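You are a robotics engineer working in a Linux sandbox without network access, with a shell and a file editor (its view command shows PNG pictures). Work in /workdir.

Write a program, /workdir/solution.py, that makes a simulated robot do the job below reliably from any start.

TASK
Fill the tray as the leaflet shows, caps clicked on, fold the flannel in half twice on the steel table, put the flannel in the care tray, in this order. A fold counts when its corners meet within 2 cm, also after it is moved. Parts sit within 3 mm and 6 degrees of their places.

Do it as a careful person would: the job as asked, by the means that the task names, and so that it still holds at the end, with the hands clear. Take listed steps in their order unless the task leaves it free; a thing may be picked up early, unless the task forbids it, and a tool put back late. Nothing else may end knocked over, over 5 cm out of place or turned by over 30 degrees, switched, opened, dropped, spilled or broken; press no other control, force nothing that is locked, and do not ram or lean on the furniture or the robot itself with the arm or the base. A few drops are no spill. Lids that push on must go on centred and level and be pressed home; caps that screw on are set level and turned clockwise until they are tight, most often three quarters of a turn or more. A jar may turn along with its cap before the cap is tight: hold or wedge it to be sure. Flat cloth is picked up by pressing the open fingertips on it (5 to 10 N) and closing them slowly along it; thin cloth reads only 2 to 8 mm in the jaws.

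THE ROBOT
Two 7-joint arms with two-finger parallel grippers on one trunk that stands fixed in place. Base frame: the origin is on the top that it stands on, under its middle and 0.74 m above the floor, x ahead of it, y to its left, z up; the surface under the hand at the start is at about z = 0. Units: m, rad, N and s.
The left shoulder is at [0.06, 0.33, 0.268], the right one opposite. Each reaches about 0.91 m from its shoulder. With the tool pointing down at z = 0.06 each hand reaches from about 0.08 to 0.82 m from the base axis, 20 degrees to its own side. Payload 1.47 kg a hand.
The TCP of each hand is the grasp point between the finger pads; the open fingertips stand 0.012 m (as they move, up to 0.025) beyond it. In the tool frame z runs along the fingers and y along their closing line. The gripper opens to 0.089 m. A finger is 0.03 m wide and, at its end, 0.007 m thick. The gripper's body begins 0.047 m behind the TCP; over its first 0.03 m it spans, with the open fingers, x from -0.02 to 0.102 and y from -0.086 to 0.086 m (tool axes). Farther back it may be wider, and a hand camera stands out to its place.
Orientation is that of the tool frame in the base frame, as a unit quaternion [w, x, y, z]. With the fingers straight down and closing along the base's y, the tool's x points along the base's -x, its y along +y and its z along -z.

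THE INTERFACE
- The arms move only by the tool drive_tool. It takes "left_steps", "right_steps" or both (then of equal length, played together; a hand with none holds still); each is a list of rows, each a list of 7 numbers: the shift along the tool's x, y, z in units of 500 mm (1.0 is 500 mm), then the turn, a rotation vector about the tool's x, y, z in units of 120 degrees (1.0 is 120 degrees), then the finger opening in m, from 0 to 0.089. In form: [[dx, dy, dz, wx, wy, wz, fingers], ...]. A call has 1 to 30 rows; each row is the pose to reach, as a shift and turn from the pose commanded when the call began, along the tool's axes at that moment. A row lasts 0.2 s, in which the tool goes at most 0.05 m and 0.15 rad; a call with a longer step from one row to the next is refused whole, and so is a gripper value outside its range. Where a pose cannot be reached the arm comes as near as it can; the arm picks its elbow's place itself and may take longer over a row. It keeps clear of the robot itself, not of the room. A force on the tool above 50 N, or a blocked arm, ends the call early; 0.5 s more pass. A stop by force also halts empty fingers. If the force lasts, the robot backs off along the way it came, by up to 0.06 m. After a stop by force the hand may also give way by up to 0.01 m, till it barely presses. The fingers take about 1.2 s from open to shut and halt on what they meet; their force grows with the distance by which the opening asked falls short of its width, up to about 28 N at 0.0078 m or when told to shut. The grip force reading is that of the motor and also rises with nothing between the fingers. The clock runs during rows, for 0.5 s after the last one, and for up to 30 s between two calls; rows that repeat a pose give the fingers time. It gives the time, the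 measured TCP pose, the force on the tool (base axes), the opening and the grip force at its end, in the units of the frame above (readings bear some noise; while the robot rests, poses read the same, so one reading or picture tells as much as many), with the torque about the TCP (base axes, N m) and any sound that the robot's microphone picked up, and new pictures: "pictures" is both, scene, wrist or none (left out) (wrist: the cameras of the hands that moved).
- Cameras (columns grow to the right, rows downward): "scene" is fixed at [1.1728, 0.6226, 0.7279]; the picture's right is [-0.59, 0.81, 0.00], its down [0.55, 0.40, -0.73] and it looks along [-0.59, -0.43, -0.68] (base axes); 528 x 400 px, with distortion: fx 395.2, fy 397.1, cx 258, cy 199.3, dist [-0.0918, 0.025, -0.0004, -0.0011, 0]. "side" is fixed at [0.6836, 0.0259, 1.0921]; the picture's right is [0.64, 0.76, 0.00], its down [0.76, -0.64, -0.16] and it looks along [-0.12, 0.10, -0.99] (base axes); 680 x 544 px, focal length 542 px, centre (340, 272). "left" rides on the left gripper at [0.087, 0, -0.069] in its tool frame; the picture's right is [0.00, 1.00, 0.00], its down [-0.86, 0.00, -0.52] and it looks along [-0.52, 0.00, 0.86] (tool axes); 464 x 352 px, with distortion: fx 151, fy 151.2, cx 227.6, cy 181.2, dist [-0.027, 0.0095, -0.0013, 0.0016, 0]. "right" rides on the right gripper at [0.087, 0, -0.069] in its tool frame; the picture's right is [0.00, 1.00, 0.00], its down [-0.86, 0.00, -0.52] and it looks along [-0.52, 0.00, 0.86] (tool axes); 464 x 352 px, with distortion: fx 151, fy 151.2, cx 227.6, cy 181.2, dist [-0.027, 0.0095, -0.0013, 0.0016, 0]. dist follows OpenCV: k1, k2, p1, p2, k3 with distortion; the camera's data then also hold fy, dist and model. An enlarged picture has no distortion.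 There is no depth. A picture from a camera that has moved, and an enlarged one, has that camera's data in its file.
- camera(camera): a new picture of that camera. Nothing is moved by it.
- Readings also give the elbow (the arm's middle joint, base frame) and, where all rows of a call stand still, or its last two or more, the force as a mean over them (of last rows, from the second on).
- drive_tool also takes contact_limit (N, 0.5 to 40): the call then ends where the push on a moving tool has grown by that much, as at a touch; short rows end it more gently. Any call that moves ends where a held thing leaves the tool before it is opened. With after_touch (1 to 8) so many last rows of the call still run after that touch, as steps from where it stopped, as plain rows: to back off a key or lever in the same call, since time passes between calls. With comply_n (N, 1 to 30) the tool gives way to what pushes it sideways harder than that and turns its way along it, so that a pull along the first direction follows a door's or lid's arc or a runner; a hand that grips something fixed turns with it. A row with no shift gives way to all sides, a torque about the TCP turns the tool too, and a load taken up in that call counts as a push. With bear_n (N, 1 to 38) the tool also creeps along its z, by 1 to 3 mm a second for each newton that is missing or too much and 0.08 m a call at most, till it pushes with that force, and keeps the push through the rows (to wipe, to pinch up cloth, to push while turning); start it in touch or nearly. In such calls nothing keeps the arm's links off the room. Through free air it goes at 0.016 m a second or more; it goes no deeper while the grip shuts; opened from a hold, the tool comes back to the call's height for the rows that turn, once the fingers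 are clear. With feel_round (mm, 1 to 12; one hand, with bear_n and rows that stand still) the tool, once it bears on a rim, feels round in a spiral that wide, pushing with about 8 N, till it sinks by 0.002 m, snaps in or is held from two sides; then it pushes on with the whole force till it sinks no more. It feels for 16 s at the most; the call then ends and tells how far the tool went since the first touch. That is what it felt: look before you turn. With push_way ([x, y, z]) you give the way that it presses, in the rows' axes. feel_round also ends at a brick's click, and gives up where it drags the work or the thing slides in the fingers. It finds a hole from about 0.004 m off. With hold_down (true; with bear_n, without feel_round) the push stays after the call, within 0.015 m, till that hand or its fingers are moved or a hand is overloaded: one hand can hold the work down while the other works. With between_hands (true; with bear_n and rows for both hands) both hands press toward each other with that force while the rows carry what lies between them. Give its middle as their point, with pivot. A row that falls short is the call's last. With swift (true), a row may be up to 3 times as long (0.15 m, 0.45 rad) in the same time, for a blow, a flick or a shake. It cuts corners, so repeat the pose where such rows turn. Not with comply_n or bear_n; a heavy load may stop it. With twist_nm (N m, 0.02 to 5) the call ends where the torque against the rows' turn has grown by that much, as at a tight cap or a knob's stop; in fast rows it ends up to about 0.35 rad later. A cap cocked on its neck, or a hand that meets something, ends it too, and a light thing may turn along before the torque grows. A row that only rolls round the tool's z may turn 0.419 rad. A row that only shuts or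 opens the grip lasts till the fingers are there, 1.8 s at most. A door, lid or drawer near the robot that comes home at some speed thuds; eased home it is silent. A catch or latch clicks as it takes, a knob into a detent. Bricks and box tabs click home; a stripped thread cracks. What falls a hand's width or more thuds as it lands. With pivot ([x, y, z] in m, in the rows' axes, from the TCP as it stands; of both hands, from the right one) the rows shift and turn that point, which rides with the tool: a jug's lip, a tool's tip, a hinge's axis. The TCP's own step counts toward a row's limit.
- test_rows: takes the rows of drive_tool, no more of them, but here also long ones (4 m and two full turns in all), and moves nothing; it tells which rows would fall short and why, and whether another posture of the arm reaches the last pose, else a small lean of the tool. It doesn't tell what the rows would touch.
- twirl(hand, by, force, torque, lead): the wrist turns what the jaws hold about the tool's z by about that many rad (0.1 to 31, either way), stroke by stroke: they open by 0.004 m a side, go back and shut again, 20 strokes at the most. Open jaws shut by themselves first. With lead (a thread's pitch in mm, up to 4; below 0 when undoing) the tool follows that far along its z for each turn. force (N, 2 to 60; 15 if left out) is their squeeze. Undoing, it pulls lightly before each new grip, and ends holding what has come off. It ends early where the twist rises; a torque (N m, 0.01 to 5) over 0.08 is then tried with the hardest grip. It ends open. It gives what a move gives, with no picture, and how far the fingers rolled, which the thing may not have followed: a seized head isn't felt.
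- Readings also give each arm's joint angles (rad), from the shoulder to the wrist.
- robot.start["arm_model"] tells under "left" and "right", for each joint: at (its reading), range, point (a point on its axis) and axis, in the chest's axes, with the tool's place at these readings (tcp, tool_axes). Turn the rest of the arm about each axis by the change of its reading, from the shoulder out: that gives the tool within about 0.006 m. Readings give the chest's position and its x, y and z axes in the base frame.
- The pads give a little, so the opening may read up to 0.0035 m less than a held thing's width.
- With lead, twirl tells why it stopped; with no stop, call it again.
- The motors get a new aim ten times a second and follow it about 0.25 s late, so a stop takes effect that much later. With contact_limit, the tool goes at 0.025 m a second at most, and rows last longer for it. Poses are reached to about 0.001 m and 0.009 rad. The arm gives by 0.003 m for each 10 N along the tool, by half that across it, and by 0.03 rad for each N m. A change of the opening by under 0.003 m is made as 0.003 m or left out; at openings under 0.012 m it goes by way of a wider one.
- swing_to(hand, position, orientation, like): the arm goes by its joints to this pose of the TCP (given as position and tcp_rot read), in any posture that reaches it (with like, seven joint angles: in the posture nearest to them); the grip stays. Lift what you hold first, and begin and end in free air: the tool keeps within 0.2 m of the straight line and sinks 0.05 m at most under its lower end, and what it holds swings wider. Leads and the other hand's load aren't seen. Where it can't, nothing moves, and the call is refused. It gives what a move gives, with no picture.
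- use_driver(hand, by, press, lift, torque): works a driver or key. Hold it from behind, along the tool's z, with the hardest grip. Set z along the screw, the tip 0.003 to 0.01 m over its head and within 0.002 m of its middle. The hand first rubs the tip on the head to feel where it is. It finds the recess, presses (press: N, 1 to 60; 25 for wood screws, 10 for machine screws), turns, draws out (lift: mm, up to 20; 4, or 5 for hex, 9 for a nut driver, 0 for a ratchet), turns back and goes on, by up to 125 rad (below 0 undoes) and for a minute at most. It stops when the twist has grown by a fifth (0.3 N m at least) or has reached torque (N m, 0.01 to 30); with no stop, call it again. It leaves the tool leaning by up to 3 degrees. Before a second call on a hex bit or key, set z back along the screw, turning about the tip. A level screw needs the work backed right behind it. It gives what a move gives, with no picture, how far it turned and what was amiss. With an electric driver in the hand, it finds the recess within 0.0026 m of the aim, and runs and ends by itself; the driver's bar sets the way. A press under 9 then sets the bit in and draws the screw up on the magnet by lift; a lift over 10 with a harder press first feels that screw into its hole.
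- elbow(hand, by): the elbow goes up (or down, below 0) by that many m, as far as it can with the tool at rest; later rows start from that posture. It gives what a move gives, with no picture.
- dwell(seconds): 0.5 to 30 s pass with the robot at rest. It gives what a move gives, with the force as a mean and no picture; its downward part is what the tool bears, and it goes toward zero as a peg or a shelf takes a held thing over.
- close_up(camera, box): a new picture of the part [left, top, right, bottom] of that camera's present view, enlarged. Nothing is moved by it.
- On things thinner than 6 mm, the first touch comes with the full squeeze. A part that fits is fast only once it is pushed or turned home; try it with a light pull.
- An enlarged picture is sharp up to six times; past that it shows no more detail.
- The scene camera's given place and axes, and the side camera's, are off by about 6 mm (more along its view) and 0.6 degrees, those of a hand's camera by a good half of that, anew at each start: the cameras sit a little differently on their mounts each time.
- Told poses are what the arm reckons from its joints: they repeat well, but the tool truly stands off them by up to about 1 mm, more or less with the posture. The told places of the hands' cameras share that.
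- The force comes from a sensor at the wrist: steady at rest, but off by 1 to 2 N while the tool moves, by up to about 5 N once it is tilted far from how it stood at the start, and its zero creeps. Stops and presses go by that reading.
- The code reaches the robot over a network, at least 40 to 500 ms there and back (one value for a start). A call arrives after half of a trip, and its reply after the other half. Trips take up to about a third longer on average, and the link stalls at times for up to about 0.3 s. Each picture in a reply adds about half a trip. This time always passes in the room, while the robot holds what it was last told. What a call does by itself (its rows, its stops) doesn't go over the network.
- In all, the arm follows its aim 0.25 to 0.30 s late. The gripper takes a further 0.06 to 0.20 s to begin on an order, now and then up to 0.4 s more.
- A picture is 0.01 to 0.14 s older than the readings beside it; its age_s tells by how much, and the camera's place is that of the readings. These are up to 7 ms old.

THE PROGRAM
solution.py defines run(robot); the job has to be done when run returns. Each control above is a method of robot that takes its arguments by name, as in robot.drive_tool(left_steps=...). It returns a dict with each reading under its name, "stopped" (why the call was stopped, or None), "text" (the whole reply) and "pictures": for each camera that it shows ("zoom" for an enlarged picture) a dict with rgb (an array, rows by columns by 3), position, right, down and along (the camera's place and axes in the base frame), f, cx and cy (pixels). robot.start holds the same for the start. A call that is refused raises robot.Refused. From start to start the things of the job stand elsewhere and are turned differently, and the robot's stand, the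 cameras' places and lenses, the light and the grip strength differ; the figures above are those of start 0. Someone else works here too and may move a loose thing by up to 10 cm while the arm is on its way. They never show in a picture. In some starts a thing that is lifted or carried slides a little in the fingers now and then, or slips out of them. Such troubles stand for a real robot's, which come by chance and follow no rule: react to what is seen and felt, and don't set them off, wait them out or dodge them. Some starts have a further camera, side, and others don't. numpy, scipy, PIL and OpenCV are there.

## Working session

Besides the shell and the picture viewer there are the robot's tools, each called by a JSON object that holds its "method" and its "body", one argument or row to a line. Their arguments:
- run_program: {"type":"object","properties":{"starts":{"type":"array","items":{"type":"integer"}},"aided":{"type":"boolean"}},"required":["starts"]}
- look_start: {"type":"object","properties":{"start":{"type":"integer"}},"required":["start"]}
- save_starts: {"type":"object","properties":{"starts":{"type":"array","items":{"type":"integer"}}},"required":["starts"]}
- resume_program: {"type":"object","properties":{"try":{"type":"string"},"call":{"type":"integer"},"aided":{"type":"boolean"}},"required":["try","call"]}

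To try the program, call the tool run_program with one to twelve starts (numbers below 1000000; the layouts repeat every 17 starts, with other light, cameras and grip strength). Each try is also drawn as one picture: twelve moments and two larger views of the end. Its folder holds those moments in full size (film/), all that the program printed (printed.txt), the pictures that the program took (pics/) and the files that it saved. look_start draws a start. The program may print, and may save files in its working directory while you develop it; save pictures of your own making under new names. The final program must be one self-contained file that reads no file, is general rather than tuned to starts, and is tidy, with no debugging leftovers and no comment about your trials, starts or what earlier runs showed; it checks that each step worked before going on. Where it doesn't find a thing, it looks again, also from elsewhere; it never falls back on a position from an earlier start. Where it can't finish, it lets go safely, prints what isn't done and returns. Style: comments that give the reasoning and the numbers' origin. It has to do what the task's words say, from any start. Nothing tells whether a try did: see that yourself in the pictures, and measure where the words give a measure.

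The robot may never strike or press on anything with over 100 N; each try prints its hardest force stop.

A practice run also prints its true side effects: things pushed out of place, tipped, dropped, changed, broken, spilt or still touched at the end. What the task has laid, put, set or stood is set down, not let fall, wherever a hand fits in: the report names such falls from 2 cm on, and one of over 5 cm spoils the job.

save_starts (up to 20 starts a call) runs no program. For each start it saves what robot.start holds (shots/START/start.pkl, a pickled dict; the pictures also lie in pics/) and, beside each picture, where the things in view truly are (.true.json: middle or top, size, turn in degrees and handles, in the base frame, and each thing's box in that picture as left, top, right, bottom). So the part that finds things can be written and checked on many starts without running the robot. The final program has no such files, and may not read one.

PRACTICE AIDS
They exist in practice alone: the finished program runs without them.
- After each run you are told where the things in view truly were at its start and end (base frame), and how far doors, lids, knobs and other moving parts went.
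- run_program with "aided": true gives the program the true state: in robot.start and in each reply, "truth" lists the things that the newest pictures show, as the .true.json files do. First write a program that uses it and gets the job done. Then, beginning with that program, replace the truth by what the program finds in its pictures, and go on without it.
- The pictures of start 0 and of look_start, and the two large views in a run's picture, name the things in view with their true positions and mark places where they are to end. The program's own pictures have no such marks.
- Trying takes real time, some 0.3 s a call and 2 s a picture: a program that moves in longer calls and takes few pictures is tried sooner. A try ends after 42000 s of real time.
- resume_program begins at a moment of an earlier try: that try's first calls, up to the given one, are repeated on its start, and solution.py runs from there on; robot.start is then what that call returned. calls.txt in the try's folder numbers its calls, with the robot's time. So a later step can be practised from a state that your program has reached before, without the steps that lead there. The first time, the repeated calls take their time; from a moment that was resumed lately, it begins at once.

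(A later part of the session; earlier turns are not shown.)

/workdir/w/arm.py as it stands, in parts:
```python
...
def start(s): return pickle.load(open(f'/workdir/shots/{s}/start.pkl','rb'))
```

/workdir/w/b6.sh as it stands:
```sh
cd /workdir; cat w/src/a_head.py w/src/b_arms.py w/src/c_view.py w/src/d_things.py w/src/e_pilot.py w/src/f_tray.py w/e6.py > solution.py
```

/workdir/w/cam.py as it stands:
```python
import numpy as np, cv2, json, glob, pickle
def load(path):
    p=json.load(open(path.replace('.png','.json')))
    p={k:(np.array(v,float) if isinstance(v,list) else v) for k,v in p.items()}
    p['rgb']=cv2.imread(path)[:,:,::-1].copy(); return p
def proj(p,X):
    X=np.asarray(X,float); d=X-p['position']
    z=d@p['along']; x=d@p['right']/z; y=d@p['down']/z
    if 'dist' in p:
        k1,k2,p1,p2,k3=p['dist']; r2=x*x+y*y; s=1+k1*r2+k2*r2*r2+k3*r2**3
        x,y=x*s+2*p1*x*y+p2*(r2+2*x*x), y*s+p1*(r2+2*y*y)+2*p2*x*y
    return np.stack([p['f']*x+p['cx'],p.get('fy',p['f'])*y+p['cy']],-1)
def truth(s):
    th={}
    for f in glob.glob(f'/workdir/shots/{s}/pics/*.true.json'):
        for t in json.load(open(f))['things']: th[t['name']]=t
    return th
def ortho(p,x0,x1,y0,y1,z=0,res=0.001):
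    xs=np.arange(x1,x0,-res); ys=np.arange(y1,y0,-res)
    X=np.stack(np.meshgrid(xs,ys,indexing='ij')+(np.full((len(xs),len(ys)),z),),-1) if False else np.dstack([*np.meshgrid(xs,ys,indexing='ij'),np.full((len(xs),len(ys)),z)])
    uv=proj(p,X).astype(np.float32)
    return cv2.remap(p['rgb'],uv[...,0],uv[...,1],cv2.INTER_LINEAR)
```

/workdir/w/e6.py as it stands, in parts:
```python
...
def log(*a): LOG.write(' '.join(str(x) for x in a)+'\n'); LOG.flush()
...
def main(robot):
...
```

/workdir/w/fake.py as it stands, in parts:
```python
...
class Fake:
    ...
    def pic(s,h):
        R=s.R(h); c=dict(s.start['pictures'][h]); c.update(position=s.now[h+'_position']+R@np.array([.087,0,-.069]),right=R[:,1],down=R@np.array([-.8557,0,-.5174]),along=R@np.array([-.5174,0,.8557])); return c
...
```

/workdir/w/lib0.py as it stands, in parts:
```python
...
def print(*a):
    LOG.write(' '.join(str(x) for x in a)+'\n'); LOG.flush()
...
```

```bash
cd /workdir && cat w/src/a_head.py w/src/b_arms.py
```

```text
"""Fill the care tray, cap the bottles, fold the flannel twice and lay it in the tray.

The leaflet shows each bottle in the socket that is ringed in its colour, and then
each cap on the bottle of its colour.  The left hand does that work and its camera
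does the looking; the right hand joins in for the flannel.

A pose is [x, y, z, yaw, pitch, roll, opening].  Yaw is the heading of the hand's
camera side, and a positive pitch leans the fingers toward that side.  In a pose
that is asked for, KEEP leaves a value as it is.  Units are m, rad and N.
"""
from dataclasses import dataclass, field
from functools import cached_property

import cv2
import numpy as np
from scipy.optimize import least_squares
from scipy.spatial.transform import Rotation

rad = np.radians
KEEP = np.nan
UP = np.array([0.0, 0.0, 1.0])

# The robot, from its description.
HANDS = ("left", "right")
SHOULDER = {"left": np.array([0.06, 0.33, 0.268]), "right": np.array([0.06, -0.33, 0.268])}
CAMERA_AT = np.array([0.087, 0.0, -0.069])
CAMERA_AXES = np.array([[0, 1, 0], [-0.8557, 0, -0.5174], [-0.5174, 0, 0.8557]])
WIDE = 0.089

# The tray, measured in its own frame: x runs along the row of sockets.
TRAY_HALF = np.array([0.125, 0.1375])
DECK_Z = 0.034
FLOOR_Z = 0.004
ROW_Y = -0.109
BAY_Y = 0.0275
SOCKET_X = {"orange": -0.0940, "blue": -0.0483, "white": -0.0005, "yellow": 0.0513, "red": 0.0970}
RING_EDGES = (0.0008, 0.0041)  # a ring's inner and outer edge, beyond its bottle's radius

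# The parts as stacks of cylinders (radius, bottom, top), measured in close pictures.
BOTTLES = {
    "orange": ((0.015, 0, 0.066), (0.009, 0.066, 0.084)),
    "blue": ((0.013, 0, 0.054), (0.006, 0.054, 0.072)),
    "white": ((0.019, 0, 0.042), (0.0155, 0.042, 0.052)),
    "yellow": ((0.017, 0, 0.055), (0.013, 0.055, 0.066)),
    "red": ((0.011, 0, 0.062), (0.008, 0.062, 0.076)),
}
CAPS = {
    "orange": ((0.015, 0, 0.026),),
    "blue": ((0.013, 0, 0.024),),
    "white": ((0.020, 0, 0.016),),
    "yellow": ((0.017, 0, 0.018),),
    "red": ((0.012, 0, 0.020),),
}

# Hue (middle, half width, in degrees) and least saturation of each colour.
HUES = {
    "red": (2, 12, 0.35),
    "orange": (24, 10, 0.40),
    "yellow": (50, 15, 0.40),
    "green": (115, 40, 0.14),
    "teal": (176, 17, 0.22),
    "blue": (222, 16, 0.38),
}


class Trouble(Exception):
    """A step did not work."""


def unit(vector):
    return vector / np.maximum(np.linalg.norm(vector, axis=-1, keepdims=True), 1e-12)


def way(angle):
    return np.stack([np.cos(angle), np.sin(angle)], -1)


def heading(vector):
    return np.arctan2(vector[1], vector[0])


def across(vector):
    """The vector turned a quarter to the left."""
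    return np.stack([-vector[..., 1], vector[..., 0]], -1)


def nearest_turn(angle, near, period=2 * np.pi):
    """The angle, plus the multiple of period that brings it closest to near."""
    return near + (angle - near + period / 2) % period - period / 2


def at_height(points, z):
    points = np.asarray(points, float)[..., :2]
    return np.concatenate([points, np.broadcast_to(z, points.shape[:-1])[..., None]], -1)


def grid(*axes):
    return np.stack(np.meshgrid(*axes, indexing="ij"), -1).reshape(-1, len(axes))


def span(reach, step):
    count = int(round(reach / step))
    return np.arange(-count, count + 1) * step


def tool_axes(yaw, pitch=0.0, roll=0.0):
    down = Rotation.from_euler("z", yaw).as_matrix() * [1, -1, -1]
    return down @ Rotation.from_euler("YX", [pitch, roll]).as_matrix()


def azimuth(hand, point):
    return heading(np.asarray(point)[:2] - SHOULDER[hand][:2])


def tip_length(opening):
    """How far the fingertips stand beyond the TCP; they swing forward as they shut."""
    return np.interp(opening, [0, 0.03, 0.05, 0.07, WIDE], [0.025, 0.0248, 0.0227, 0.0185, 0.012])


# ---------------------------------------------------------------- moving


class Arms:
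    """The robot's controls, with poses in the base frame and the newest readings."""

    def __init__(self, robot):
        self.robot = robot
        self.now = dict(robot.start)
        self.opening = {hand: min(WIDE, robot.start[hand + "_width"]) for hand in HANDS}

    def call(self, control, **arguments):
        reply = getattr(self.robot, control)(**arguments)
        self.now.update(reply)
        return reply

    def position(self, hand):
        return np.array(self.now[hand + "_position"], float)

    def axes(self, hand):
        return Rotation.from_quat(np.roll(self.now[hand + "_tcp_rot"], -1)).as_matrix()

    def joints(self, hand):
        return np.array(self.now[hand + "_joint angles"], float)

    def width(self, hand):
        return self.now[hand + "_width"]

    def pose(self, hand):
        """The present pose, with the yaw unwound as the last joint has it."""
        axes, position = self.axes(hand), self.position(hand)
        wound = azimuth(hand, position) + self.joints(hand)[6] * (1 if hand == "left" else -1)
        yaw = nearest_turn(np.arctan2(axes[0, 1], -axes[1, 1]), wound)
        pitch, roll, _ = Rotation.from_matrix(tool_axes(yaw).T @ axes).as_euler("YXZ")
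        return np.array([*position, yaw, pitch, roll, self.opening[hand]])

    def rows(self, paths, step):
        """Each hand's list of poses, cut into rows along straight lines and in step."""
        rows = {hand: [self.pose(hand)] for hand in paths}
        for goals in zip(*paths.values()):
            legs = [np.nan_to_num(np.array(goal, float) - rows[hand][-1]) for hand, goal in zip(paths, goals)]
            need = max(max(np.linalg.norm(leg[:3]) / step, np.abs(leg[3:6]).sum() / 0.14) for leg in legs)
            count = max(1, int(np.ceil(need)))
            for hand, leg in zip(paths, legs):
                rows[hand] += list(rows[hand][-1] + np.outer(np.arange(1, count + 1) / count, leg))
        return {hand: np.array(poses[1:]) for hand, poses in rows.items()}

    def move(self, paths, step=0.045, **options):
        """Take each hand through its poses.  Only a contact_limit may end that early."""
        rows = self.rows(paths, step)
        while True:
            # A call has 30 rows at most, and its turn must stay under half a circle.
            count = min(30, *(np.sum(np.cumprod(np.abs(poses[:, 3] - self.pose(hand)[3]) < 2.7))
                              for hand, poses in rows.items()))
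            steps = {hand + "_steps": self.steps(hand, poses[:count]) for hand, poses in rows.items()}
            reply = self.call("drive_tool", **steps, **options)
            for hand, poses in rows.items():
                self.opening[hand] = poses[count - 1, 6]
                rows[hand] = poses[count:]
            if reply["stopped"] and "contact_limit" not in options:
                raise Trouble(reply["stopped"])
            if reply["stopped"] or not len(rows[hand]):
                return reply

    def steps(self, hand, poses):
        """Poses as the rows of drive_tool: shifts in 0.5 m and turns in 120 degrees."""
        position, axes = self.position(hand), self.axes(hand)
        return [np.r_[(pose[:3] - position) @ axes / 0.5,
                      Rotation.from_matrix(axes.T @ tool_axes(*pose[3:6])).as_rotvec() / rad(120),
                      np.clip(pose[6], 0, WIDE)].tolist() for pose in poses]

    def to(self, hand, xy=(KEEP, KEEP), z=KEEP, yaw=KEEP, pitch=KEEP, roll=KEEP, opening=KEEP, **options):
        return self.move({hand: [[*xy[:2], z, yaw, pitch, roll, opening]]}, **options)

    def fingers(self, hands, opening):
        for hand in hands:
            self.opening[hand] = opening
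        return self.call("drive_tool", **{hand + "_steps": [[0, 0, 0, 0, 0, 0, opening]] for hand in hands})

    def links(self, hand, joints):
        """The TCP, the tool's axes and each joint's point and axis, by the robot's arm model."""
        model = self.robot.start["arm_model"][hand]
        turn, shift = np.eye(3), np.array(self.robot.start["chest position"], float)
        points, axes = np.array(model["point"]), unit(np.array(model["axis"]))
        for i, angle in enumerate(joints - model["at"]):
            own = turn @ cv2.Rodrigues(axes[i] * angle)[0]
            shift = shift + (turn - own) @ points[i]
            turn = own
            points[i], axes[i] = turn @ points[i] + shift, turn @ axes[i]
        return turn @ model["tcp"] + shift, turn @ np.array(model["tool_axes"]).T, points, axes

    def solve(self, hand, joints, pose, free=slice(None), rounds=2):
        """The joint angles for a pose, by the least change of the free joints."""
        joints = np.array(joints)
        for _ in range(rounds):
            position, turned, points, axes = self.links(hand, joints)
            miss = np.r_[pose[:3] - position, cv2.Rodrigues(tool_axes(*pose[3:6]) @ turned.T)[0].ravel()]
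            rates = np.c_[np.cross(axes, position - points), axes][free].T
            change = rates.T @ np.linalg.solve(rates @ rates.T + 1e-4 * np.eye(6), miss)
            joints[free] += change / max(1.0, np.abs(change).max() / 0.4)
        return joints

    def foresee(self, hand, joints, path):
        """The joint angles along a path: the robot, too, changes its joints as little as it can."""
        course = [joints]
        for pose in self.rows({hand: path}, 0.045)[hand]:
            course.append(self.solve(hand, course[-1], pose))
        return course

    def twisted(self, hand, twist):
        """Joint angles for the present pose, elbow up, with the upper arm twisted by this much."""
        pose, side = self.pose(hand), 1 if hand == "left" else -1
        toward = azimuth(hand, pose)
        joints = np.array([-side * toward, 0.3, 0, 1.8, 0, 1.0, side * (pose[3] - toward)])
        for share in (0, 0.5, 1):
            joints[2] = share * twist
            joints = self.solve(hand, joints, pose, [0, 1, 3, 4, 5, 6], 8)
        return joints

    def swing(self, hand, joints):
        """Change to this posture with the tool where it is; tells whether the robot did."""
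        try:
            reply = self.call("swing_to", hand=hand, position=self.now[hand + "_position"],
                              orientation=self.now[hand + "_tcp_rot"], like=joints.tolist())
        except self.robot.Refused:
            return False
        if reply["stopped"]:
            raise Trouble(reply["stopped"])
        return True
```

```bash
cd /workdir && cat w/src/c_view.py w/src/d_things.py
```

```text
# ---------------------------------------------------------------- pictures


class View:
    """A hand camera's picture with its geometry.

    tool is the TCP and the tool's axes when it was taken; mount is the shift and the
    turn (tool axes) by which the camera truly sits off its told place.
    """

    def __init__(self, picture, tool, mount):
        self.picture, self.tool = picture, tool
        self.rgb = np.asarray(picture["rgb"], np.float32)
        self.size = np.array(self.rgb.shape[1::-1])
        self.focal = np.array([picture["f"], picture.get("fy", picture["f"])])
        self.centre = np.array([picture["cx"], picture["cy"]])
        self.set_mount(mount)

    def set_mount(self, mount):
        axes = self.tool[1]
        turn = Rotation.from_rotvec(axes @ mount[3:]).as_matrix()
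        self.eye = self.picture["position"] + axes @ mount[:3]
        self.frame = turn @ np.array([self.picture[name] for name in ("right", "down", "along")]).T

    def project(self, points):
        seen = (points - self.eye) @ self.frame
        flat = seen[..., :2] / np.maximum(seen[..., 2:], 1e-3)
        if self.picture.get("dist") is not None:
            k1, k2, p1, p2, _ = self.picture["dist"]
            square = np.sum(flat ** 2, -1, keepdims=True)
            flat = flat * (1 + k1 * square + k2 * square ** 2 + 2 * (flat @ [p2, p1])[..., None]) + square * [p2, p1]
        return flat * self.focal + self.centre

    def pixel(self, point):
        """The size of one pixel at this point."""
        return (point - self.eye) @ self.frame[:, 2] / self.focal[0]

    def sample(self, image, points, outside=0.0):
        """The image's values where these points show."""
        where = self.project(points).astype(np.float32)
        rows = where.reshape(-1, where.shape[-2], 2)
        parts = [cv2.remap(image, rows[i:i + 30000], None, cv2.INTER_LINEAR, borderValue=(outside,) * 4)
                 for i in range(0, len(rows), 30000)]
        return np.concatenate(parts).reshape(where.shape[:-1] + image.shape[2:])

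    def shows(self, points):
        where = self.project(points)
        return np.all((where > 2) & (where < self.size - 3), -1)

    @cached_property
    def hsv(self):
        return cv2.split(cv2.cvtColor(cv2.GaussianBlur(self.rgb, (0, 0), 0.7) / 255, cv2.COLOR_RGB2HSV))

    @cached_property
    def colours(self):
        """For each colour, how well each pixel fits it, from 0 to 1."""
        hue, saturation, value = self.hsv
        lit = np.clip((value - 0.05) / 0.05, 0, 1)
        maps = {}
        for name, (middle, half, least) in HUES.items():
            off = np.abs((hue - middle + 180) % 360 - 180)
            maps[name] = np.clip((half - off) / 4 + 0.5, 0, 1) * np.clip((saturation / least - 1) * 3 + 0.5, 0, 1) * lit
        maps["white"] = np.clip((0.3 - saturation) / 0.1, 0, 1) * np.clip((value / np.median(value) - 1.1) / 0.4, 0, 1)
        return maps

    def edges(self, blur):
        """The colour gradient's outer product (xx, xy, yy); roots even out light and shade."""
        soft = cv2.GaussianBlur(np.sqrt(self.rgb / 255), (0, 0), blur)
        dx, dy = (cv2.Sobel(soft, cv2.CV_32F, *order, scale=blur / 3.2) for order in ((1, 0), (0, 1)))
        return np.dstack([(a * b).sum(2) for a, b in ((dx, dx), (dx, dy), (dy, dy))])

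    def outline_score(self, edges, outline, shifts):
        """How well an outline (points, tangents) lies on edges, for each of these shifts of it."""
        points, tangents = outline
        x, y = unit(self.project(points + 1e-3 * tangents) - self.project(points)).T
        xx, xy, yy = np.moveaxis(self.sample(edges, points + shifts[:, None]), -1, 0)
        along = np.maximum(x * x * xx + 2 * x * y * xy + y * y * yy, 0)
        over = np.sqrt(np.maximum(xx + yy - along, 0))
        # An edge of 0.15 counts half, so one bright edge cannot outweigh many faint ones.
        return np.mean(np.maximum(over - np.sqrt(along), 0) / (over + 0.15), -1)

    def fit(self, outline, reach, ways=np.eye(3)[:2]):
        """The shift along two ways, within reach, that lays an outline best on the edges."""
        pixel = self.pixel(outline[0].mean(0))
        shift, step = np.zeros(3), max(reach / 24, pixel)
        while True:
            shifts = shift + grid(span(reach, step), span(reach, step)) @ ways
            scores = self.outline_score(self.edges(max(1.0, 0.7 * step / pixel)), outline, shifts)
            shift = shifts[scores.argmax()]
            if step < 0.3 * pixel:
                return shift, scores.max()
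            reach, step = 1.5 * step, step / 4


def circle(centre, radius, count=48, axis=UP):
    """Points on a circle and its tangents there."""
    first = unit(np.cross(axis, [0.6, 0.8, 0] if abs(axis[2]) > 0.5 else UP))
    spokes = way(np.arange(count) * 2 * np.pi / count) @ np.array([first, np.cross(axis, first)])
    return centre + radius * spokes, np.cross(axis, spokes)


def joined(outlines):
    return tuple(np.concatenate(arrays) for arrays in zip(*outlines))


class Eyes:
    """The hand cameras."""

    def __init__(self, arms):
        self.arms = arms
        self.mount = {hand: np.zeros(6) for hand in HANDS}

    def tool(self, hand):
        return self.arms.position(hand), self.arms.axes(hand)

    def whole(self, hand):
        picture = self.arms.call("camera", camera=hand)["pictures"][hand]
        return View(picture, self.tool(hand), self.mount[hand])

    def expected(self, hand):
        """The geometry of a picture taken now, without taking one."""
        position, axes = self.tool(hand)
        right, down, along = CAMERA_AXES @ axes.T
        picture = dict(self.arms.robot.start["pictures"][hand], position=position + axes @ CAMERA_AT,
                       right=right, down=down, along=along)
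        return View(picture, (position, axes), self.mount[hand])

    def close(self, hand, points, margin):
        """An enlarged picture that holds these points, with a margin round them."""
        view, points = self.expected(hand), np.atleast_2d(points)
        where = view.project(np.concatenate([points + margin * side for side in np.r_[view.frame.T, -view.frame.T]]))
        low, high = np.clip(where.min(0), 0, view.size), np.clip(where.max(0), 0, view.size)
        # More than six times shows no more detail.
        half = np.clip(np.max((high - low) / view.size), 1 / 6, 1) * view.size / 2
        middle = np.clip((low + high) / 2, half, view.size - half)
        box = np.r_[middle - half, middle + half].round().astype(int).tolist()
        picture = self.arms.call("close_up", camera=hand, box=box)["pictures"]["zoom"]
        return View(picture, self.tool(hand), self.mount[hand])


# ---------------------------------------------------------------- the things on the table


@dataclass(eq=False)
class Part:
    """A bottle or a cap; base is the middle of its lower end, None while it is not found."""
    colour: str
    kind: str
    shape: tuple
    base: np.ndarray = None
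    axis: np.ndarray = field(default_factory=lambda: UP)
    placed: bool = False

    def __str__(self):
        return f"{self.colour} {self.kind}"

    @property
    def radius(self):
        return self.shape[0][0]

    @property
    def height(self):
        return self.shape[-1][2]

    @property
    def top(self):
        return self.base + self.height * self.axis

    def holds(self, points):
        """Which points lie inside it."""
        along = (points - self.base) @ self.axis
        out = np.linalg.norm(points - self.base - along[..., None] * self.axis, axis=-1)
        return np.any([(out < r - 3e-4) & (along > low) & (along < high - 3e-4) for r, low, high in self.shape], 0)

    def outline(self, eye, screens=()):
        """Its rims and side lines that show from the eye, past itself and the screens."""
        lines = []
        toward = eye - self.base
        toward -= (toward @ self.axis) * self.axis
        for r, low, high in self.shape:
            lines += [circle(self.base + z * self.axis, r, int(r * 3000), self.axis) for z in (low, high)]
            grazing = min(r / np.linalg.norm(toward), 1.0)
            heights = np.arange(low + 0.002, high, 0.002)[:, None]
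            for side in (-1, 1):
                spoke = grazing * unit(toward) + side * np.sqrt(1 - grazing ** 2) * np.cross(self.axis, unit(toward))
                lines.append((self.base + r * spoke + heights * self.axis, self.axis + 0 * heights))
        return in_sight(joined(lines), eye, [self, *screens])


def hidden(points, eye, screens):
    """Which points have one of the screens (things that can tell what they hold) before them."""
    rays = points[:, None] + unit(eye - points)[:, None] * np.geomspace(0.001, 0.12, 40)[:, None]
    return np.any([np.zeros(len(points), bool), *(screen.holds(rays).any(1) for screen in screens)], 0)


def in_sight(outline, eye, screens):
    seen = ~hidden(outline[0], eye, screens)
    return outline[0][seen], outline[1][seen]


@dataclass
class Frame:
    """Something that stands on the table, at a place and turned by a yaw."""
    xy: np.ndarray
    yaw: float

    def to_base(self, points):
        points = np.array(points, float)
        points[..., :2] = self.xy + points[..., :1] * way(self.yaw) + points[..., 1:2] * across(way(self.yaw))
        return points

    def to_own(self, points):
        points = np.array(points, float)
        points[..., :2] = (points[..., :2] - self.xy) @ np.array([way(self.yaw), across(way(self.yaw))]).T
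        return points


class Tray(Frame):
    def socket(self, colour):
        return self.to_base([SOCKET_X[colour], ROW_Y, DECK_Z])

    def ring(self, colour):
        return joined([circle(self.socket(colour), BOTTLES[colour][0][0] + edge) for edge in RING_EDGES])

    def distance(self, points):
        own = self.to_own(points)
        return np.maximum(np.max(np.abs(own[..., :2]) - TRAY_HALF, -1), own[..., 2] - DECK_Z)

    def holds(self, points):
        return self.distance(points) < -3e-4


class Leaflet(Frame):
    """An A3 board that leans back on a prop; its frame is at the middle of its foot."""
    HALF, LENGTH = 0.21, 0.297
    SLOPE = unit(np.array([0, 0.134, 0.265]))

    def face(self, x, up):
        return self.to_base(np.multiply.outer(x, [1, 0, 0]) + np.multiply.outer(up, self.SLOPE))

    def distance(self, points):
        own = self.to_own(points)
        nearest = self.face(np.clip(own[..., 0], -self.HALF, self.HALF), np.clip(own @ self.SLOPE, 0, self.LENGTH))
        return np.linalg.norm(points - nearest, axis=-1)


@dataclass
class Fingers:
    """The two fingers, as a screen before the hand's camera."""
    position: np.ndarray
    axes: np.ndarray
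    opening: float

    def holds(self, points):
        x, y, z = np.moveaxis((points - self.position) @ self.axes, -1, 0)
        return (np.abs(x) < 0.017) & (np.abs(y) > self.opening / 2 - 0.001) & (z < tip_length(self.opening) + 0.001)


def hand_points(opening):
    """Points on the underside of the gripper and its camera, in the tool frame."""
    tip, inner = tip_length(opening), opening / 2
    # A finger is 0.007 thick at its end and thickens in two steps toward its knuckle.
    finger = np.concatenate([grid(span(0.016, 0.008), np.linspace(inner, inner + thick, 3), [z])
                             for z, thick in ((tip, 0.008), (tip - 0.012, 0.016), (tip - 0.04, 0.03))])
    return np.concatenate([finger, finger * [1, -1, 1],
                           grid(span(0.02, 0.02), span(0.086, 0.0143), [-0.047]),
                           grid(np.linspace(0.06, 0.105, 4), span(0.025, 0.0125), [-0.047]),
                           grid(np.linspace(-0.045, 0.06, 6), span(0.075, 0.025), [-0.077, -0.15])])


def reachable(hand, position, axes):
    """Whether the arm has this pose with both its elbow and its wrist well bent."""
    # The wrist bends 0.247 behind the TCP and 0.076 aside; the links to it are 0.298 and 0.351 long.
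    wrist = position - 0.247 * axes[:, 2] - SHOULDER[hand]
    wrist -= 0.076 * unit(wrist - (wrist @ axes[:, 2]) * axes[:, 2])
    length = np.linalg.norm(wrist)
    if not 0.15 < length < 0.625:
        return False
    # The forearm's axis lies 0.22 rad steeper than its link.
    slope = np.arcsin(wrist[2] / length) - np.arccos((length ** 2 + 0.351 ** 2 - 0.298 ** 2) / (0.702 * length)) - 0.22
    forearm = np.append(np.cos(slope) * unit(wrist[:2]), np.sin(slope))
    return forearm @ axes[:, 2] < np.cos(0.4)
```

```bash
cd /workdir && cat w/src/e_pilot.py w/src/f_tray.py w/e6.py
```

```text
# ---------------------------------------------------------------- getting about

TRAVEL_Z = 0.145  # the fingertips clear the tallest capped bottle by 2 cm
SWING_Z = 0.21  # a change of posture may dip the tool by 5 cm
TWISTS = (-0.8, -0.4, 0.0, 0.4, 0.8)


class Pilot:
    """Takes a hand from place to place over the things, and minds its elbow.

    The upper arm's twist creeps with every trip of the hand.  Left alone, the
    elbow would end up in the leaflet or down on the table.
    """

    def __init__(self, arms, scene):
        self.arms, self.scene = arms, scene

    def strain(self, hand, course):
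        """How awkward a run of joint angles is: 0 is easy, 1 is worth a change of posture."""
        course = np.array(course)
        strain = 4 * max(0, np.abs(course[:, 2]).max() - 0.9) + 4 * max(0, np.abs(course[:, 6]).max() - 2.85)
        strain += 4 * max(0, np.abs(course[:, 4]).max() - 1.3)
        gap = 0.03
        for joints in course[::2]:
            _, _, points, axes = self.arms.links(hand, joints)
            upper = np.outer([0, 0.2, 0.4, 0.7, 1], points[2] - SHOULDER[hand]) + SHOULDER[hand]
            # The links are 0.047 in radius; the first third of the upper arm runs 0.062 aside.
            body = np.concatenate([upper, upper[:3] - 0.062 * axes[1], np.linspace(points[3], points[4], 4)])
            gap = min(gap, body[:, 2].min() - 0.16)
            if self.scene.leaflet:
                gap = min(gap, self.scene.leaflet.distance(body).min() - 0.047)
        return strain + (0.03 - gap) / 0.005

    def ease(self, hand, path):
        """Take the posture, here in free air, in which the path ahead is easiest."""
        arms = self.arms
        now = self.strain(hand, arms.foresee(hand, arms.joints(hand), path))
        if now < 1:
            return
        postures = [arms.twisted(hand, twist) for twist in TWISTS]
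        strains = [self.strain(hand, arms.foresee(hand, joints, path)) + 0.2 * abs(joints[2]) for joints in postures]
        for best in np.argsort(strains):
            if strains[best] > now - 0.6:
                return
            if arms.position(hand)[2] < SWING_Z - 0.01:
                arms.to(hand, z=SWING_Z)
            if arms.swing(hand, arms.twisted(hand, TWISTS[best])):
                return

    def travel(self, hand, pose, over=TRAVEL_Z, then=()):
        """Up to a height, across and down to the pose; then is the path that is meant to follow."""
        high = max(over, pose[2])
        path = [[*pose[:2], high, *pose[3:]], list(pose)]
        rise = [[KEEP, KEEP, high, KEEP, KEEP, KEEP, KEEP]]
        self.ease(hand, rise + path + list(then))
        self.arms.move({hand: (rise if self.arms.position(hand)[2] < high else []) + path})


# ---------------------------------------------------------------- filling the tray

WRIST_TURN = rad(160)  # the last joint turns 175 degrees each way
SQUEEZE = 0.008  # asking this much under a width gives the whole grip force


@dataclass
class Grasp:
    """A pose of the left hand for a part, and how much room the hand has there."""
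    position: np.ndarray
    yaw: float
    pitch: float
    opening: float
    room: float
    merit: float


class Filler:
    """Puts the bottles in their sockets and the caps on the bottles, with the left hand."""

    def __init__(self, arms, eyes, scene, pilot):
        self.arms, self.eyes, self.scene, self.pilot = arms, eyes, scene, pilot
        self.held = None  # the held part, with its base and axis in the tool frame

    def best_pose(self, part, base, grip, pitches, spares, ignore=()):
        """The roomiest way to have the part's base at this place.

        grip(pitch) gives the part's base in the tool frame; spares are the gaps to
        try between the part and each open finger.
        """
        others = [other for other in self.scene.standing() if other is not part and other not in ignore]
        sights = circle(base, part.radius, 12)[0]
        options = []
        for pitch in pitches:
            for turn in span(WRIST_TURN, rad(5)):
                yaw = azimuth("left", base) + turn
                axes = tool_axes(yaw, pitch)
                position = base - axes @ grip(pitch)
                if not all(reachable("left", position + rise * UP, axes) for rise in (0, 0.11)):
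                    continue
                screened = hidden(sights, position + axes @ CAMERA_AT + 0.05 * UP, others).mean()
                for spare in spares:
                    opening = 2 * (part.radius + spare)
                    room = self.scene.room(position + hand_points(opening) @ axes.T, others, base[2] < 0.002)
                    # Room counts up to 12 mm; less comes from a clear view, an upright hand and a short turn.
                    merit = (min(room, 0.012) + 0.8 * spare - 0.004 * screened - 0.01 * abs(pitch)
                             - 0.0005 * abs(yaw - self.arms.pose("left")[3]) - 0.0005 * abs(turn))
                    options.append(Grasp(position, yaw, pitch, opening, room, merit))
        if not options:
            raise Trouble(f"the place for the {part} is out of reach")
        return max(options, key=lambda option: option.merit)

    def plan_grasp(self, part):
        # A bottle is taken high enough for the fingertips to stay over the deck, a cap just over its rim.
        low = DECK_Z - FLOOR_Z + 0.003 if part.kind == "bottle" else 0.004

        def grip(pitch):
            # A leaning finger has a lower corner, and the part is taken toward that corner.
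            on_tips = np.array([-0.015 * np.sin(pitch), 0, tip_length(2 * part.radius)])
            return on_tips - (low + 0.009 * np.sin(pitch)) * tool_axes(0, pitch)[2]

        return self.best_pose(part, part.base, grip, rad([0, 10, 20, 30]), (0.011, 0.007, 0.004))

    def aim(self, position):
        """Go to a position in free air, and make up for what the arm falls short."""
        for _ in range(3):
            self.arms.to("left", position, position[2], step=0.02)
            if np.linalg.norm(self.arms.position("left") - position) < 0.0004:
                return

    def sink(self, depth, force):
        """Straight down by up to this depth, till the push reaches the force."""
        return self.arms.to("left", z=self.arms.position("left")[2] - depth, step=0.005, contact_limit=force)

import pickle; K=KEEP
np.set_printoptions(precision=4,suppress=True,linewidth=200)
LOG=open('log.txt','w'); DATA=[]; QS=[]; TRUTH={}
def log(*a): LOG.write(' '.join(str(x) for x in a)+'\n'); LOG.flush()
NAME={('orange','bottle'):'antiseptic spray bottle',('blue','bottle'):'mouth drops bottle',('white','bottle'):'wound gel jar',('yellow','bottle'):'wound powder shaker',('red','bottle'):'swab tube'}
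def tname(p): return NAME.get((p.colour,p.kind),str(p))
_call=Arms.call
def call(self,control,**kw):
    try: r=_call(self,control,**kw)
    except self.robot.Refused as e: log('REFUSED',e); raise
    QS.append((r['t'],r['left_joint angles']))
    for t in r.get('truth') or []:
        o=TRUTH.get(t['name'])
        if o and 'centre' in t and np.linalg.norm(np.array(t['centre'])-o['centre'])>.004 and t['name']!=CUR[0]: log('   MOVED',t['name'],o['centre'],t['centre'],'t',r['t'],'tcp',r['left_position'])
        TRUTH[t['name']]=t
    ex=set(r)-set(self.robot.start)-{'truth'}
    if r.get('stopped') or any('mean' not in k and 'allow' not in k for k in ex): log('   ',control,r.get('stopped') and r['stopped'][:110],{k:r[k] for k in ex if 'mean' not in k and 'allow' not in k})
    return r
_swing=Arms.swing
def swing(self,h,q):
    q0=self.joints(h); t=self.now['t']; p=self.position(h); ok=_swing(self,h,q); log('twist',ok,p,q0,'like',q,'got',self.joints(h)[:3],round(self.now['t']-t,1)); return ok
Arms.swing=swing
Arms.call=call; CUR=['']
def keep(tag,v,arms,**kw):
    p=dict(v.picture); p['rgb']=cv2.imencode('.png',p['rgb'])[1]
    DATA.append(dict(tag=tag,pic=p,tool=v.tool,truth=dict(TRUTH),w=arms.width('left'),q=arms.joints('left'),**kw)); return v
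class Scene:
    def standing(s): return [p for p in s.parts if p.base is not None]
    def room(s,pts,others,table):
        d=[s.leaflet.distance(pts+k*UP).min()-.02 for k in (0,.1)]
        if table: d.append(s.tray.distance(pts).min())
        for o in others: d.append(np.maximum(np.linalg.norm(pts[:,:2]-o.base[:2],axis=1)-o.radius,pts[:,2]-o.top[2]).min())
        return min(d)
def fit_rings(v,tray,reach,screens=()):
    sh,sc=v.fit(joined([tray.ring(c) for c in SOCKET_X]),reach); t=Tray(tray.xy+sh[:2],tray.yaw); out={}
    for c in SOCKET_X:
        o=t.ring(c)
        if v.shows(o[0]).mean()>.9:
            s,q=v.fit(o,.004); out[c]=(t.socket(c)+s,q)
    return out
def calibrate(arms,eyes,sc,F):
    mid=sc.tray.socket('white'); az=azimuth('left',mid); obs=[]
    for z,turn in ((.24,-90),(.24,30),(.24,150),(.14,90),(.14,-30),(.14,-150)):
        F.pilot.travel('left',[*mid[:2],z,az+rad(turn),0,0,WIDE],over=.14)
        v=keep('calib',eyes.close('left',[sc.tray.socket(c) for c in SOCKET_X],.03),arms)
        r=fit_rings(v,sc.tray,.008); obs+=[(v,c,v.project(x)) for c,(x,q) in r.items() if q>.2]; log('rings',[round(q,2) for x,q in r.values()])
    def f(x):
        t=Tray(x[6:8],x[8]); out=[x[:3]/.0035,x[3:6]/.006]
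        for v,c,uv in obs: v.set_mount(x[:6]); out.append((v.project(t.socket(c))-uv)*v.pixel(mid)/.0003)
        return np.concatenate(out)
    r=least_squares(f,np.r_[np.zeros(6),sc.tray.xy,sc.tray.yaw],loss='soft_l1',x_scale=.001); eyes.mount['left']=r.x[:6]
    log('mount',r.x[:6],'tray diff',r.x[6:8]-sc.tray.xy,np.degrees(r.x[8]-sc.tray.yaw),'rms mm',.3*r.fun[6:].std(),'t',arms.now['t']); sc.tray=Tray(r.x[6:8],r.x[8])
def tbase(p): t=TRUTH[tname(p)]; return np.array(t['centre'])-[0,0,p.height/2]
def run(robot):
    try: main(robot)
    finally: pickle.dump(QS,open('qs.pkl','wb')); pickle.dump(DATA,open('data.pkl','wb'))
def main(robot):
    arms=Arms(robot); eyes=Eyes(arms); sc=Scene(); sc.leaflet=None; pl=Pilot(arms,sc); F=Filler(arms,eyes,sc,pl)
    for t in robot.start['truth']: TRUTH[t['name']]=t
    arms.move({'left':[[K,K,.38,K,K,K,WIDE],[K]*7],'right':[[K,K,.3,K,K,K,K],[.25,-.42,.3,rad(60),0,0,K]]})
    for a in (-50,-15,20):
        C=at_height(SHOULDER['left'][:2]+.55*way(rad(a)),.45); P=C-tool_axes(rad(a),rad(18))@CAMERA_AT
        pl.travel('left',[*P,rad(a),rad(18),0,K],over=.36)
        keep('whole',eyes.whole('left'),arms)
        for box in ([0,0,290,220],[174,0,464,220]): keep('tile',View(arms.call('close_up',camera='left',box=box)['pictures']['zoom'],eyes.tool('left'),np.zeros(6)),arms)
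    t=TRUTH['care tray']; sc.tray=Tray(np.array(t['centre'][:2]),rad(t['yaw'])); t=TRUTH['leaflet']; sc.leaflet=Leaflet(np.array(t['centre'][:2])-.0965*across(way(rad(t['yaw']))),rad(t['yaw']))
    sc.parts=[Part(c,k,S[c]) for k,S in (('bottle',BOTTLES),('cap',CAPS)) for c in SOCKET_X]
    for p in sc.parts: p.base=tbase(p)*[1,1,0]
    calibrate(arms,eyes,sc,F)
    sg=np.sign(way(sc.tray.yaw)@way(azimuth('left',sc.tray.socket('white'))))
    for p in sorted(sc.parts,key=lambda p:(p.kind,sg*SOCKET_X[p.colour])):
        try: one(arms,eyes,sc,F,p)
        except Trouble as e:
            log('TROUBLE',e); arms.fingers(['left'],2*p.radius+.015); arms.to('left',z=.2); p.base=None
    pl.travel('left',[*sc.tray.socket('white')[:2],.22,K,0,0,WIDE]); keep('end',eyes.close('left',[sc.tray.socket(c) for c in SOCKET_X],.06),arms)
    log('end',[(str(p),(1000*sc.tray.to_own(tbase(p))-1000*np.array([SOCKET_X[p.colour],ROW_Y,0])).round(1).tolist()) for p in sc.parts])
def one(arms,eyes,sc,F,p):
    CUR[0]=''
    for k in range(3):
        g=F.plan_grasp(p); F.pilot.travel('left',[*g.position[:2],TRAVEL_Z,g.yaw,g.pitch,0,g.opening],then=[[*g.position,K,K,K,K]])
        keep('hover',eyes.close('left',[p.base,p.top],.04),arms,part=tname(p)); b=tbase(p)*[1,1,0]; d=np.linalg.norm(b-p.base); p.base=b
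        if d<.004: break
    g=F.plan_grasp(p); log('==',p,'t',round(arms.now['t']),'yaw',round(np.degrees(g.yaw)),'pitch',round(np.degrees(g.pitch)),'room',round(g.room,3),'open',g.opening,'j3',arms.joints('left')[2])
    if np.linalg.norm(np.array(TRUTH['flannel']['corners'])[:,:2].mean(0)-p.base[:2])<.125: log('near flannel'); return
    arms.move({'left':[[*g.position[:2],K,g.yaw,g.pitch,0,g.opening],[*g.position,K,K,K,K]]},step=.03)
    keep('low',eyes.close('left',[p.base,p.top],.025),arms,part=tname(p)); CUR[0]=tname(p)
    arms.fingers(['left'],2*p.radius-SQUEEZE); P,R=eyes.tool('left'); hb=(p.base-P)@R; log('grip',arms.width('left'),arms.now['left_grip_force'])
    def inhand(tag,extra=()):
        P,R=eyes.tool('left'); keep(tag,eyes.close('left',[P+R@hb,P+R@hb+p.height*UP,*extra],.025),arms,part=tname(p),hb=hb)
        t=TRUTH[tname(p)]; log(tag,'slide mm',(1000*((tbase(p)-P)@R-hb)).round(1),t.get('tilt'),'w',arms.width('left'))
    bottle=p.kind=='bottle'; host=[q for q in sc.parts if q.colour==p.colour][0]
    if not bottle and not host.placed: raise Trouble('no bottle')
    T=sc.tray.socket(p.colour) if bottle else host.top
    g2=F.best_pose(p,T-UP*(.03 if bottle else .012),lambda q:hb,[g.pitch],(.005,),[host]); R=tool_axes(g2.yaw,g.pitch); off=-R@hb
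    arms.to('left',z=.11+off[2]); inhand('lifted'); F.pilot.travel('left',[*(T+off+.022*UP),g2.yaw,g.pitch,0,K],over=.11+off[2],then=[[*(T+off-.03*UP),K,K,K,K]]); inhand('over',[T]); v=View(dict(DATA[-1]['pic'],rgb=cv2.imdecode(DATA[-1]['pic']['rgb'],1)),DATA[-1]['tool'],eyes.mount['left'])
    P,R=eyes.tool('left'); me=Part(p.colour,p.kind,p.shape,P+R@hb)
    if bottle:
        s,q=v.fit(in_sight(sc.tray.ring(p.colour),v.eye,[me]+[o for o in sc.parts if o.placed]),.004); log('ring',s,q,'room',round(g2.room,3),'yaw',round(np.degrees(g2.yaw-sc.tray.yaw))); T=T+s
    else:
        tb=tbase(host); log('host',1000*(tb-host.base))
    F.aim(T+.004*UP-R@hb)
    def st(tag,r):
        P,R=eyes.tool('left'); log(tag,'z',round(1000*(P+R@hb-T)[2],1),'xy',(1000*(P+R@hb-T)[:2]).round(1),'F',arms.now['left_force'],[l for l in r['text'].split('\n') if any(w in l for w in('hear','sound','click','thud','felt','feel'))]); return (P+R@hb-T)[2]
    if bottle:
        z=st('sink',F.sink(.04,6))
        if z>-.02:
            R=arms.axes('left'); z=st('feel',arms.call('drive_tool',left_steps=[[0,0,0,0,0,0,arms.opening['left']]]*5,bear_n=10,feel_round=4,push_way=(-UP@R).tolist())); z=st('sink',F.sink(.035,8))
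        inhand('in'); p.base=at_height(T,FLOOR_Z)
    else:
        z=st('sink',F.sink(.03,4))
        if z>-.003:
            R=arms.axes('left'); z=st('feel',arms.call('drive_tool',left_steps=[[0,0,0,0,0,0,arms.opening['left']]]*5,bear_n=10,feel_round=4,push_way=(-UP@R).tolist()))
        for f in (8,8,8,8): st('push',F.sink(.012,f))
        inhand('in'); p.base=tbase(p)
    arms.fingers(['left'],g2.opening); p.placed=True
    if not bottle:
        arms.to('left',z=p.top[2]+.04); arms.to('left',p.top,K,K,0,0,.0); arms.fingers(['left'],0); st('touch',F.sink(.025,3)); log('tip z',arms.position('left')[2]-.0245,'cap top',p.top[2]); st('press',F.sink(.02,38))
    arms.to('left',z=TRAVEL_Z,opening=K if bottle else .06); keep('after',eyes.close('left',[T,T+.05*UP],.05),arms,part=tname(p)); log('true',(1000*(tbase(p)-T)).round(1),TRUTH[tname(p)].get('tilt'))
    if not bottle: p.base=tbase(p)
```

```bash
cd /workdir && cat w/fake.py && cat runs/009_start102/printed.txt | tail -20; cat runs/009_start102/calls.txt | tail; ls runs/009_start102 runs/009_start102/pics
```

```text
"kinematic stand-in for the robot, to catch plain errors before a slow run"
import sys,pickle,os; sys.path.insert(0,'/workdir/w'); import numpy as np
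from scipy.spatial.transform import Rotation as Rot
from cam import truth
class Fake:
    class Refused(Exception): pass
    def __init__(s,k):
        s.start=pickle.load(open(f'/workdir/shots/{k}/start.pkl','rb')); s.start['truth']=list(truth(k).values()); s.now=dict(s.start); s.Q=[]
    def fk(s,h,q):
        m=s.start['arm_model'][h]; R=np.eye(3); t=np.array([0,0,.268]); P=[];A=[]
        for p,a,d in zip(np.array(m['point']),np.array(m['axis']),np.asarray(q)-m['at']):
            P.append(R@p+t); A.append(R@a); Q=Rot.from_rotvec(a/np.linalg.norm(a)*d).as_matrix(); t=t+R@(p-Q@p); R=R@Q
        return R@m['tcp']+t, R@np.array(m['tool_axes']).T, np.array(P), np.array(A)
    def R(s,h): return Rot.from_quat(np.roll(s.now[h+'_tcp_rot'],-1)).as_matrix()
    def drive_tool(s,**kw):
        for h in('left','right'):
            rows=kw.get(h+'_steps')
            if not rows: continue
            assert len(rows)<=30; p0=np.array(s.now[h+'_position']); R0=s.R(h); q=np.array(s.now[h+'_joint angles']); pp,Rp=p0,R0
            for r in rows:
                r=np.array(r); p=p0+R0@r[:3]*.5; R=R0@Rot.from_rotvec(r[3:6]*np.radians(120)).as_matrix(); assert np.linalg.norm(p-pp)<.0501 and Rot.from_matrix(R@Rp.T).magnitude()<.42 and 0<=r[6]<=.089; pp,Rp=p,R
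                for _ in range(2):
                    x,Rc,P,A=s.fk(h,q); J=np.vstack([np.cross(A,x-P).T,A.T]); q=q+J.T@np.linalg.solve(J@J.T+1e-4*np.eye(6),np.r_[p-x,Rot.from_matrix(R@Rc.T).as_rotvec()])
                s.Q.append((h,q.copy(),s.now['t']))
            s.now.update({h+'_position':p.tolist(),h+'_tcp_rot':np.roll(Rot.from_matrix(R).as_quat(),1).tolist(),h+'_width':r[6],h+'_joint angles':q.tolist()}); n=len(rows)
        s.now['t']+=.2*n+.7; return dict(s.now)
    def swing_to(s,hand,position,orientation,like): s.now[hand+'_joint angles']=like; s.now['t']+=2; return dict(s.now)
    def pic(s,h):
        R=s.R(h); c=dict(s.start['pictures'][h]); c.update(position=s.now[h+'_position']+R@np.array([.087,0,-.069]),right=R[:,1],down=R@np.array([-.8557,0,-.5174]),along=R@np.array([-.5174,0,.8557])); return c
    def camera(s,camera): return dict(s.now,pictures={camera:s.pic(camera)})
    def close_up(s,camera,box):
        c=s.pic(camera); k=464/(box[2]-box[0]); c.pop('dist'); c.pop('fy'); c.update(f=c['f']*k,cx=(c['cx']-box[0])*k,cy=(c['cy']-box[1])*k); return dict(s.now,pictures={'zoom':c})
if __name__=='__main__':
    os.makedirs('/tmp/fk',exist_ok=True); os.chdir('/tmp/fk'); g={'__name__':'__main__'}; exec(compile(open('/workdir/solution.py').read(),'solution.py','exec'),g); r=Fake(int(sys.argv[1])); g['run'](r); print(r.now['t'])
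Traceback (most recent call last):
  File "solution.py", line 721, in run
    try: main(robot)
         ~~~~^^^^^^^
  File "solution.py", line 730, in main
    keep('whole',eyes.whole('left'),arms)
                 ~~~~~~~~~~^^^^^^^^
  File "solution.py", line 367, in whole
    picture = self.arms.call("camera", camera=hand)["pictures"][hand]
              ~~~~~~~~~~~~~~^^^^^^^^^^^^^^^^^^^^^^^
  File "solution.py", line 677, in call
    QS.append((r['t'],r['left_joint angles']))
               ~^^^^^
KeyError: 't'
1 5.0 s drive_tool
2 9.6 s drive_tool
3 12.6 s drive_tool
4 12.6 s camera
runs/009_start102:
calls.txt
data.pkl
film
film.png
log.txt
pics
printed.txt
qs.pkl
solution.py

runs/009_start102/pics:
000_left.json
000_left.png
000_right.json
000_right.png
000_scene.json
000_scene.png
000_side.json
000_side.png
005_left.json
005_left.png
```

```bash
cd /workdir && python3 - <<'E'
s=open('w/e6.py').read()
s=s.replace("QS.append((r['t'],r['left_joint angles']))","QS.append((self.now['t'],self.now['left_joint angles']))")
s=s.replace("'t',r['t'],'tcp',r['left_position'])","'t',self.now['t'],'tcp',self.now['left_position'])")
s=s.replace("""    try: main(robot)
    finally:""","""    try: main(robot)
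    except Exception:
        import traceback; log(traceback.format_exc()); print('crashed')
    finally:""")
s=s.replace("if r.get('stopped') or any('mean' not in k and 'allow' not in k for k in ex): log('   ',control,r.get('stopped') and r['stopped'][:110],{k:r[k] for k in ex if 'mean' not in k and 'allow' not in k})","if r.get('stopped') or any('mean' not in k and 'allow' not in k for k in ex): log('   ',control,r.get('stopped') and r['stopped'][:110],str({k:r[k] for k in ex if 'mean' not in k and 'allow' not in k})[:300])")
open('w/e6.py','w').write(s)
s=open('w/fake.py').read()
s=s.replace("return dict(s.now,pictures={camera:s.pic(camera)})","return dict(text='',pictures={camera:s.pic(camera)})").replace("return dict(s.now,pictures={'zoom':c})","return dict(text='',pictures={'zoom':c})")
open('w/fake.py','w').write(s)
E
sh w/b6.sh && time python3 w/fake.py 2 && tail -30 /tmp/fk/log.txt | cut -c1-200; python3 - <<'E'
import pickle
s=pickle.load(open('/workdir/shots/2/start.pkl','rb')); print(s.keys())
import json
print(json.dumps(json.load(open('/workdir/shots/2/pics/000_scene.true.json')))[:3000])
E
```

```text
233.30000000000032
grip 0.018 0.0
lifted slide mm [  0.   0. 110.] 0 w 0.018
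over slide mm [ 132.6 -113.6   98. ] 0 w 0.018
host [-15.5569 205.5691  -4.    ]
sink z -26.0 xy [0. 0.] F [0.0, 0.0, 0.0] []
push z -38.0 xy [0. 0.] F [0.0, 0.0, 0.0] []
push z -50.0 xy [0. 0.] F [0.0, 0.0, 0.0] []
push z -62.0 xy [0. 0.] F [0.0, 0.0, 0.0] []
push z -74.0 xy [0. 0.] F [0.0, 0.0, 0.0] []
in slide mm [ 132.6 -113.6    2. ] 0 w 0.018
touch z -65.8 xy [167.4  49.6] F [0.0, 0.0, 0.0] []
tip z 0.014499999999999999 cap top 0.024
press z -85.8 xy [167.4  49.6] F [0.0, 0.0, 0.0] []
true [167.4  49.6 -76. ] 0
== orange cap t 209 yaw -10 pitch 0 room 0.027 open 0.052 j3 0.6115531482474674
grip 0.022 0.0
lifted slide mm [  0.   0. 110.] 0 w 0.022
over slide mm [  44.7 -137.2  110. ] 0 w 0.022
host [121.2081 246.6267  -4.    ]
sink z -26.0 xy [0. 0.] F [0.0, 0.0, 0.0] []
push z -38.0 xy [0. 0.] F [0.0, 0.0, 0.0] []
push z -50.0 xy [0. 0.] F [0.0, 0.0, 0.0] []
push z -62.0 xy [0. 0.] F [0.0, 0.0, 0.0] []
push z -74.0 xy [0. 0.] F [0.0, 0.0, 0.0] []
in slide mm [  44.7 -137.2   14. ] 0 w 0.022
touch z -75.8 xy [ 82.2 118.6] F [0.0, 0.0, 0.0] []
tip z 0.0165 cap top 0.026
press z -95.8 xy [ 82.2 118.6] F [0.0, 0.0, 0.0] []
true [ 82.2 118.6 -88. ] 0
end [('orange bottle', [50.7, -267.9, 0.0]), ('blue bottle', [136.0, -155.6, 0.0]), ('white bottle', [34.7, -127.7, 0.0]), ('yellow bottle', [-254.9, -249.5, 0.0]), ('red bottle', [-152.0, -98.5, 0.0]
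dict_keys(['stopped', 'text', 't', 'left_position', 'left_tcp_rot', 'left_force', 'left_torque', 'left_width', 'left_grip_force', 'left_joint angles', 'left_elbow', 'right_position', 'right_tcp_rot', 'right_force', 'right_torque', 'right_width', 'right_grip_force', 'right_joint angles', 'right_elbow', 'chest position', 'chest axes', 'pictures', 'arm_model'])
{"time_s": 0.0, "things": [{"name": "antiseptic spray bottle", "centre": [0.715, 0.514, 0.042], "size": [0.03, 0.03, 0.084], "yaw": 46.0, "tilt": 0, "foot_top_z": [0.0, 0.084], "box": [364, 283, 384, 305]}, {"name": "mouth drops bottle", "centre": [0.543, 0.5, 0.036], "size": [0.026, 0.026, 0.072], "yaw": 46.0, "tilt": 0, "foot_top_z": [0.0, 0.072], "box": [373, 219, 390, 239]}, {"name": "wound gel jar", "centre": [0.57, 0.446, 0.026], "size": [0.038, 0.038, 0.052], "yaw": 104.0, "tilt": 0, "foot_top_z": [0.0, 0.052], "box": [348, 222, 366, 244]}, {"name": "wound powder shaker", "centre": [0.834, 0.405, 0.033], "size": [0.034, 0.034, 0.066], "yaw": 36.0, "tilt": 0, "foot_top_z": [0.0, 0.066], "box": [305, 319, 323, 341]}, {"name": "swab tube", "centre": [0.625, 0.37, 0.038], "size": [0.022, 0.022, 0.076], "yaw": 36.0, "tilt": 0, "foot_top_z": [0.0, 0.076], "box": [316, 231, 329, 251]}, {"name": "orange cap", "centre": [0.676, 0.386, 0.013], "size": [0.03, 0.03, 0.026], "yaw": 70.0, "tilt": 0, "foot_top_z": [0.0, 0.026], "box": [316, 257, 330, 274]}, {"name": "blue cap", "centre": [0.726, 0.344, 0.012], "size": [0.026, 0.026, 0.024], "yaw": -106.0, "tilt": 0, "foot_top_z": [0.0, 0.024], "box": [294, 272, 305, 287]}, {"name": "white cap", "centre": [0.639, 0.123, 0.008], "size": [0.04, 0.04, 0.016], "yaw": 57.0, "tilt": 0, "foot_top_z": [0.0, 0.016], "box": [217, 213, 233, 230]}, {"name": "yellow cap", "centre": [0.578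, 0.025, 0.009], "size": [0.034, 0.034, 0.018], "yaw": 6.0, "tilt": 0, "foot_top_z": [0.0, 0.018], "box": [192, 185, 206, 199]}, {"name": "red cap", "centre": [0.716, 0.232, 0.01], "size": [0.024, 0.024, 0.02], "yaw": -109.0, "tilt": 0, "foot_top_z": [0.0, 0.02], "box": [251, 256, 262, 268]}, {"name": "flannel", "centre": [0.32, -0.075, 0.019], "corners": [[0.204, -0.141, 0.011], [0.381, -0.187, 0.003], [0.444, -0.038, 0.008], [0.379, 0.071, 0.032]], "top_z": 0.053, "own_corners": [[0.244, -0.137, 0.003], [0.302, -0.046, 0.003], [0.379, 0.071, 0.032], [0.381, -0.187, 0.003]], "lies_open": 0.38, "box": [161, 81, 241, 151]}, {"name": "steel table", "top": [0.322, 0.244, 0.0], "size": [1.34, 0.69], "yaw": 45.0}, {"name": "care tray inside", "top": [0.448, 0.21, 0.004], "size": [0.24, 0.21], "yaw": 144.0}, {"name": "leaflet", "centre": [0.369, 0.562, 0.133], "size": [0.42, 0.193, 0.265], "yaw": 46.0, "tilt": 0, "foot_top_z": [0.0, 0.265], "box": [341, 66, 534, 266]}, {"name": "care tray", "centre": [0.464, 0.232, 0.017], "size": [0.25, 0.275, 0.034], "yaw": 144.0, "tilt": 0, "foot_top_z": [0.0, 0.034], "box": [220, 122, 357, 243]}]}
real	0m12.009s
user	0m11.912s
sys	0m0.202s
```

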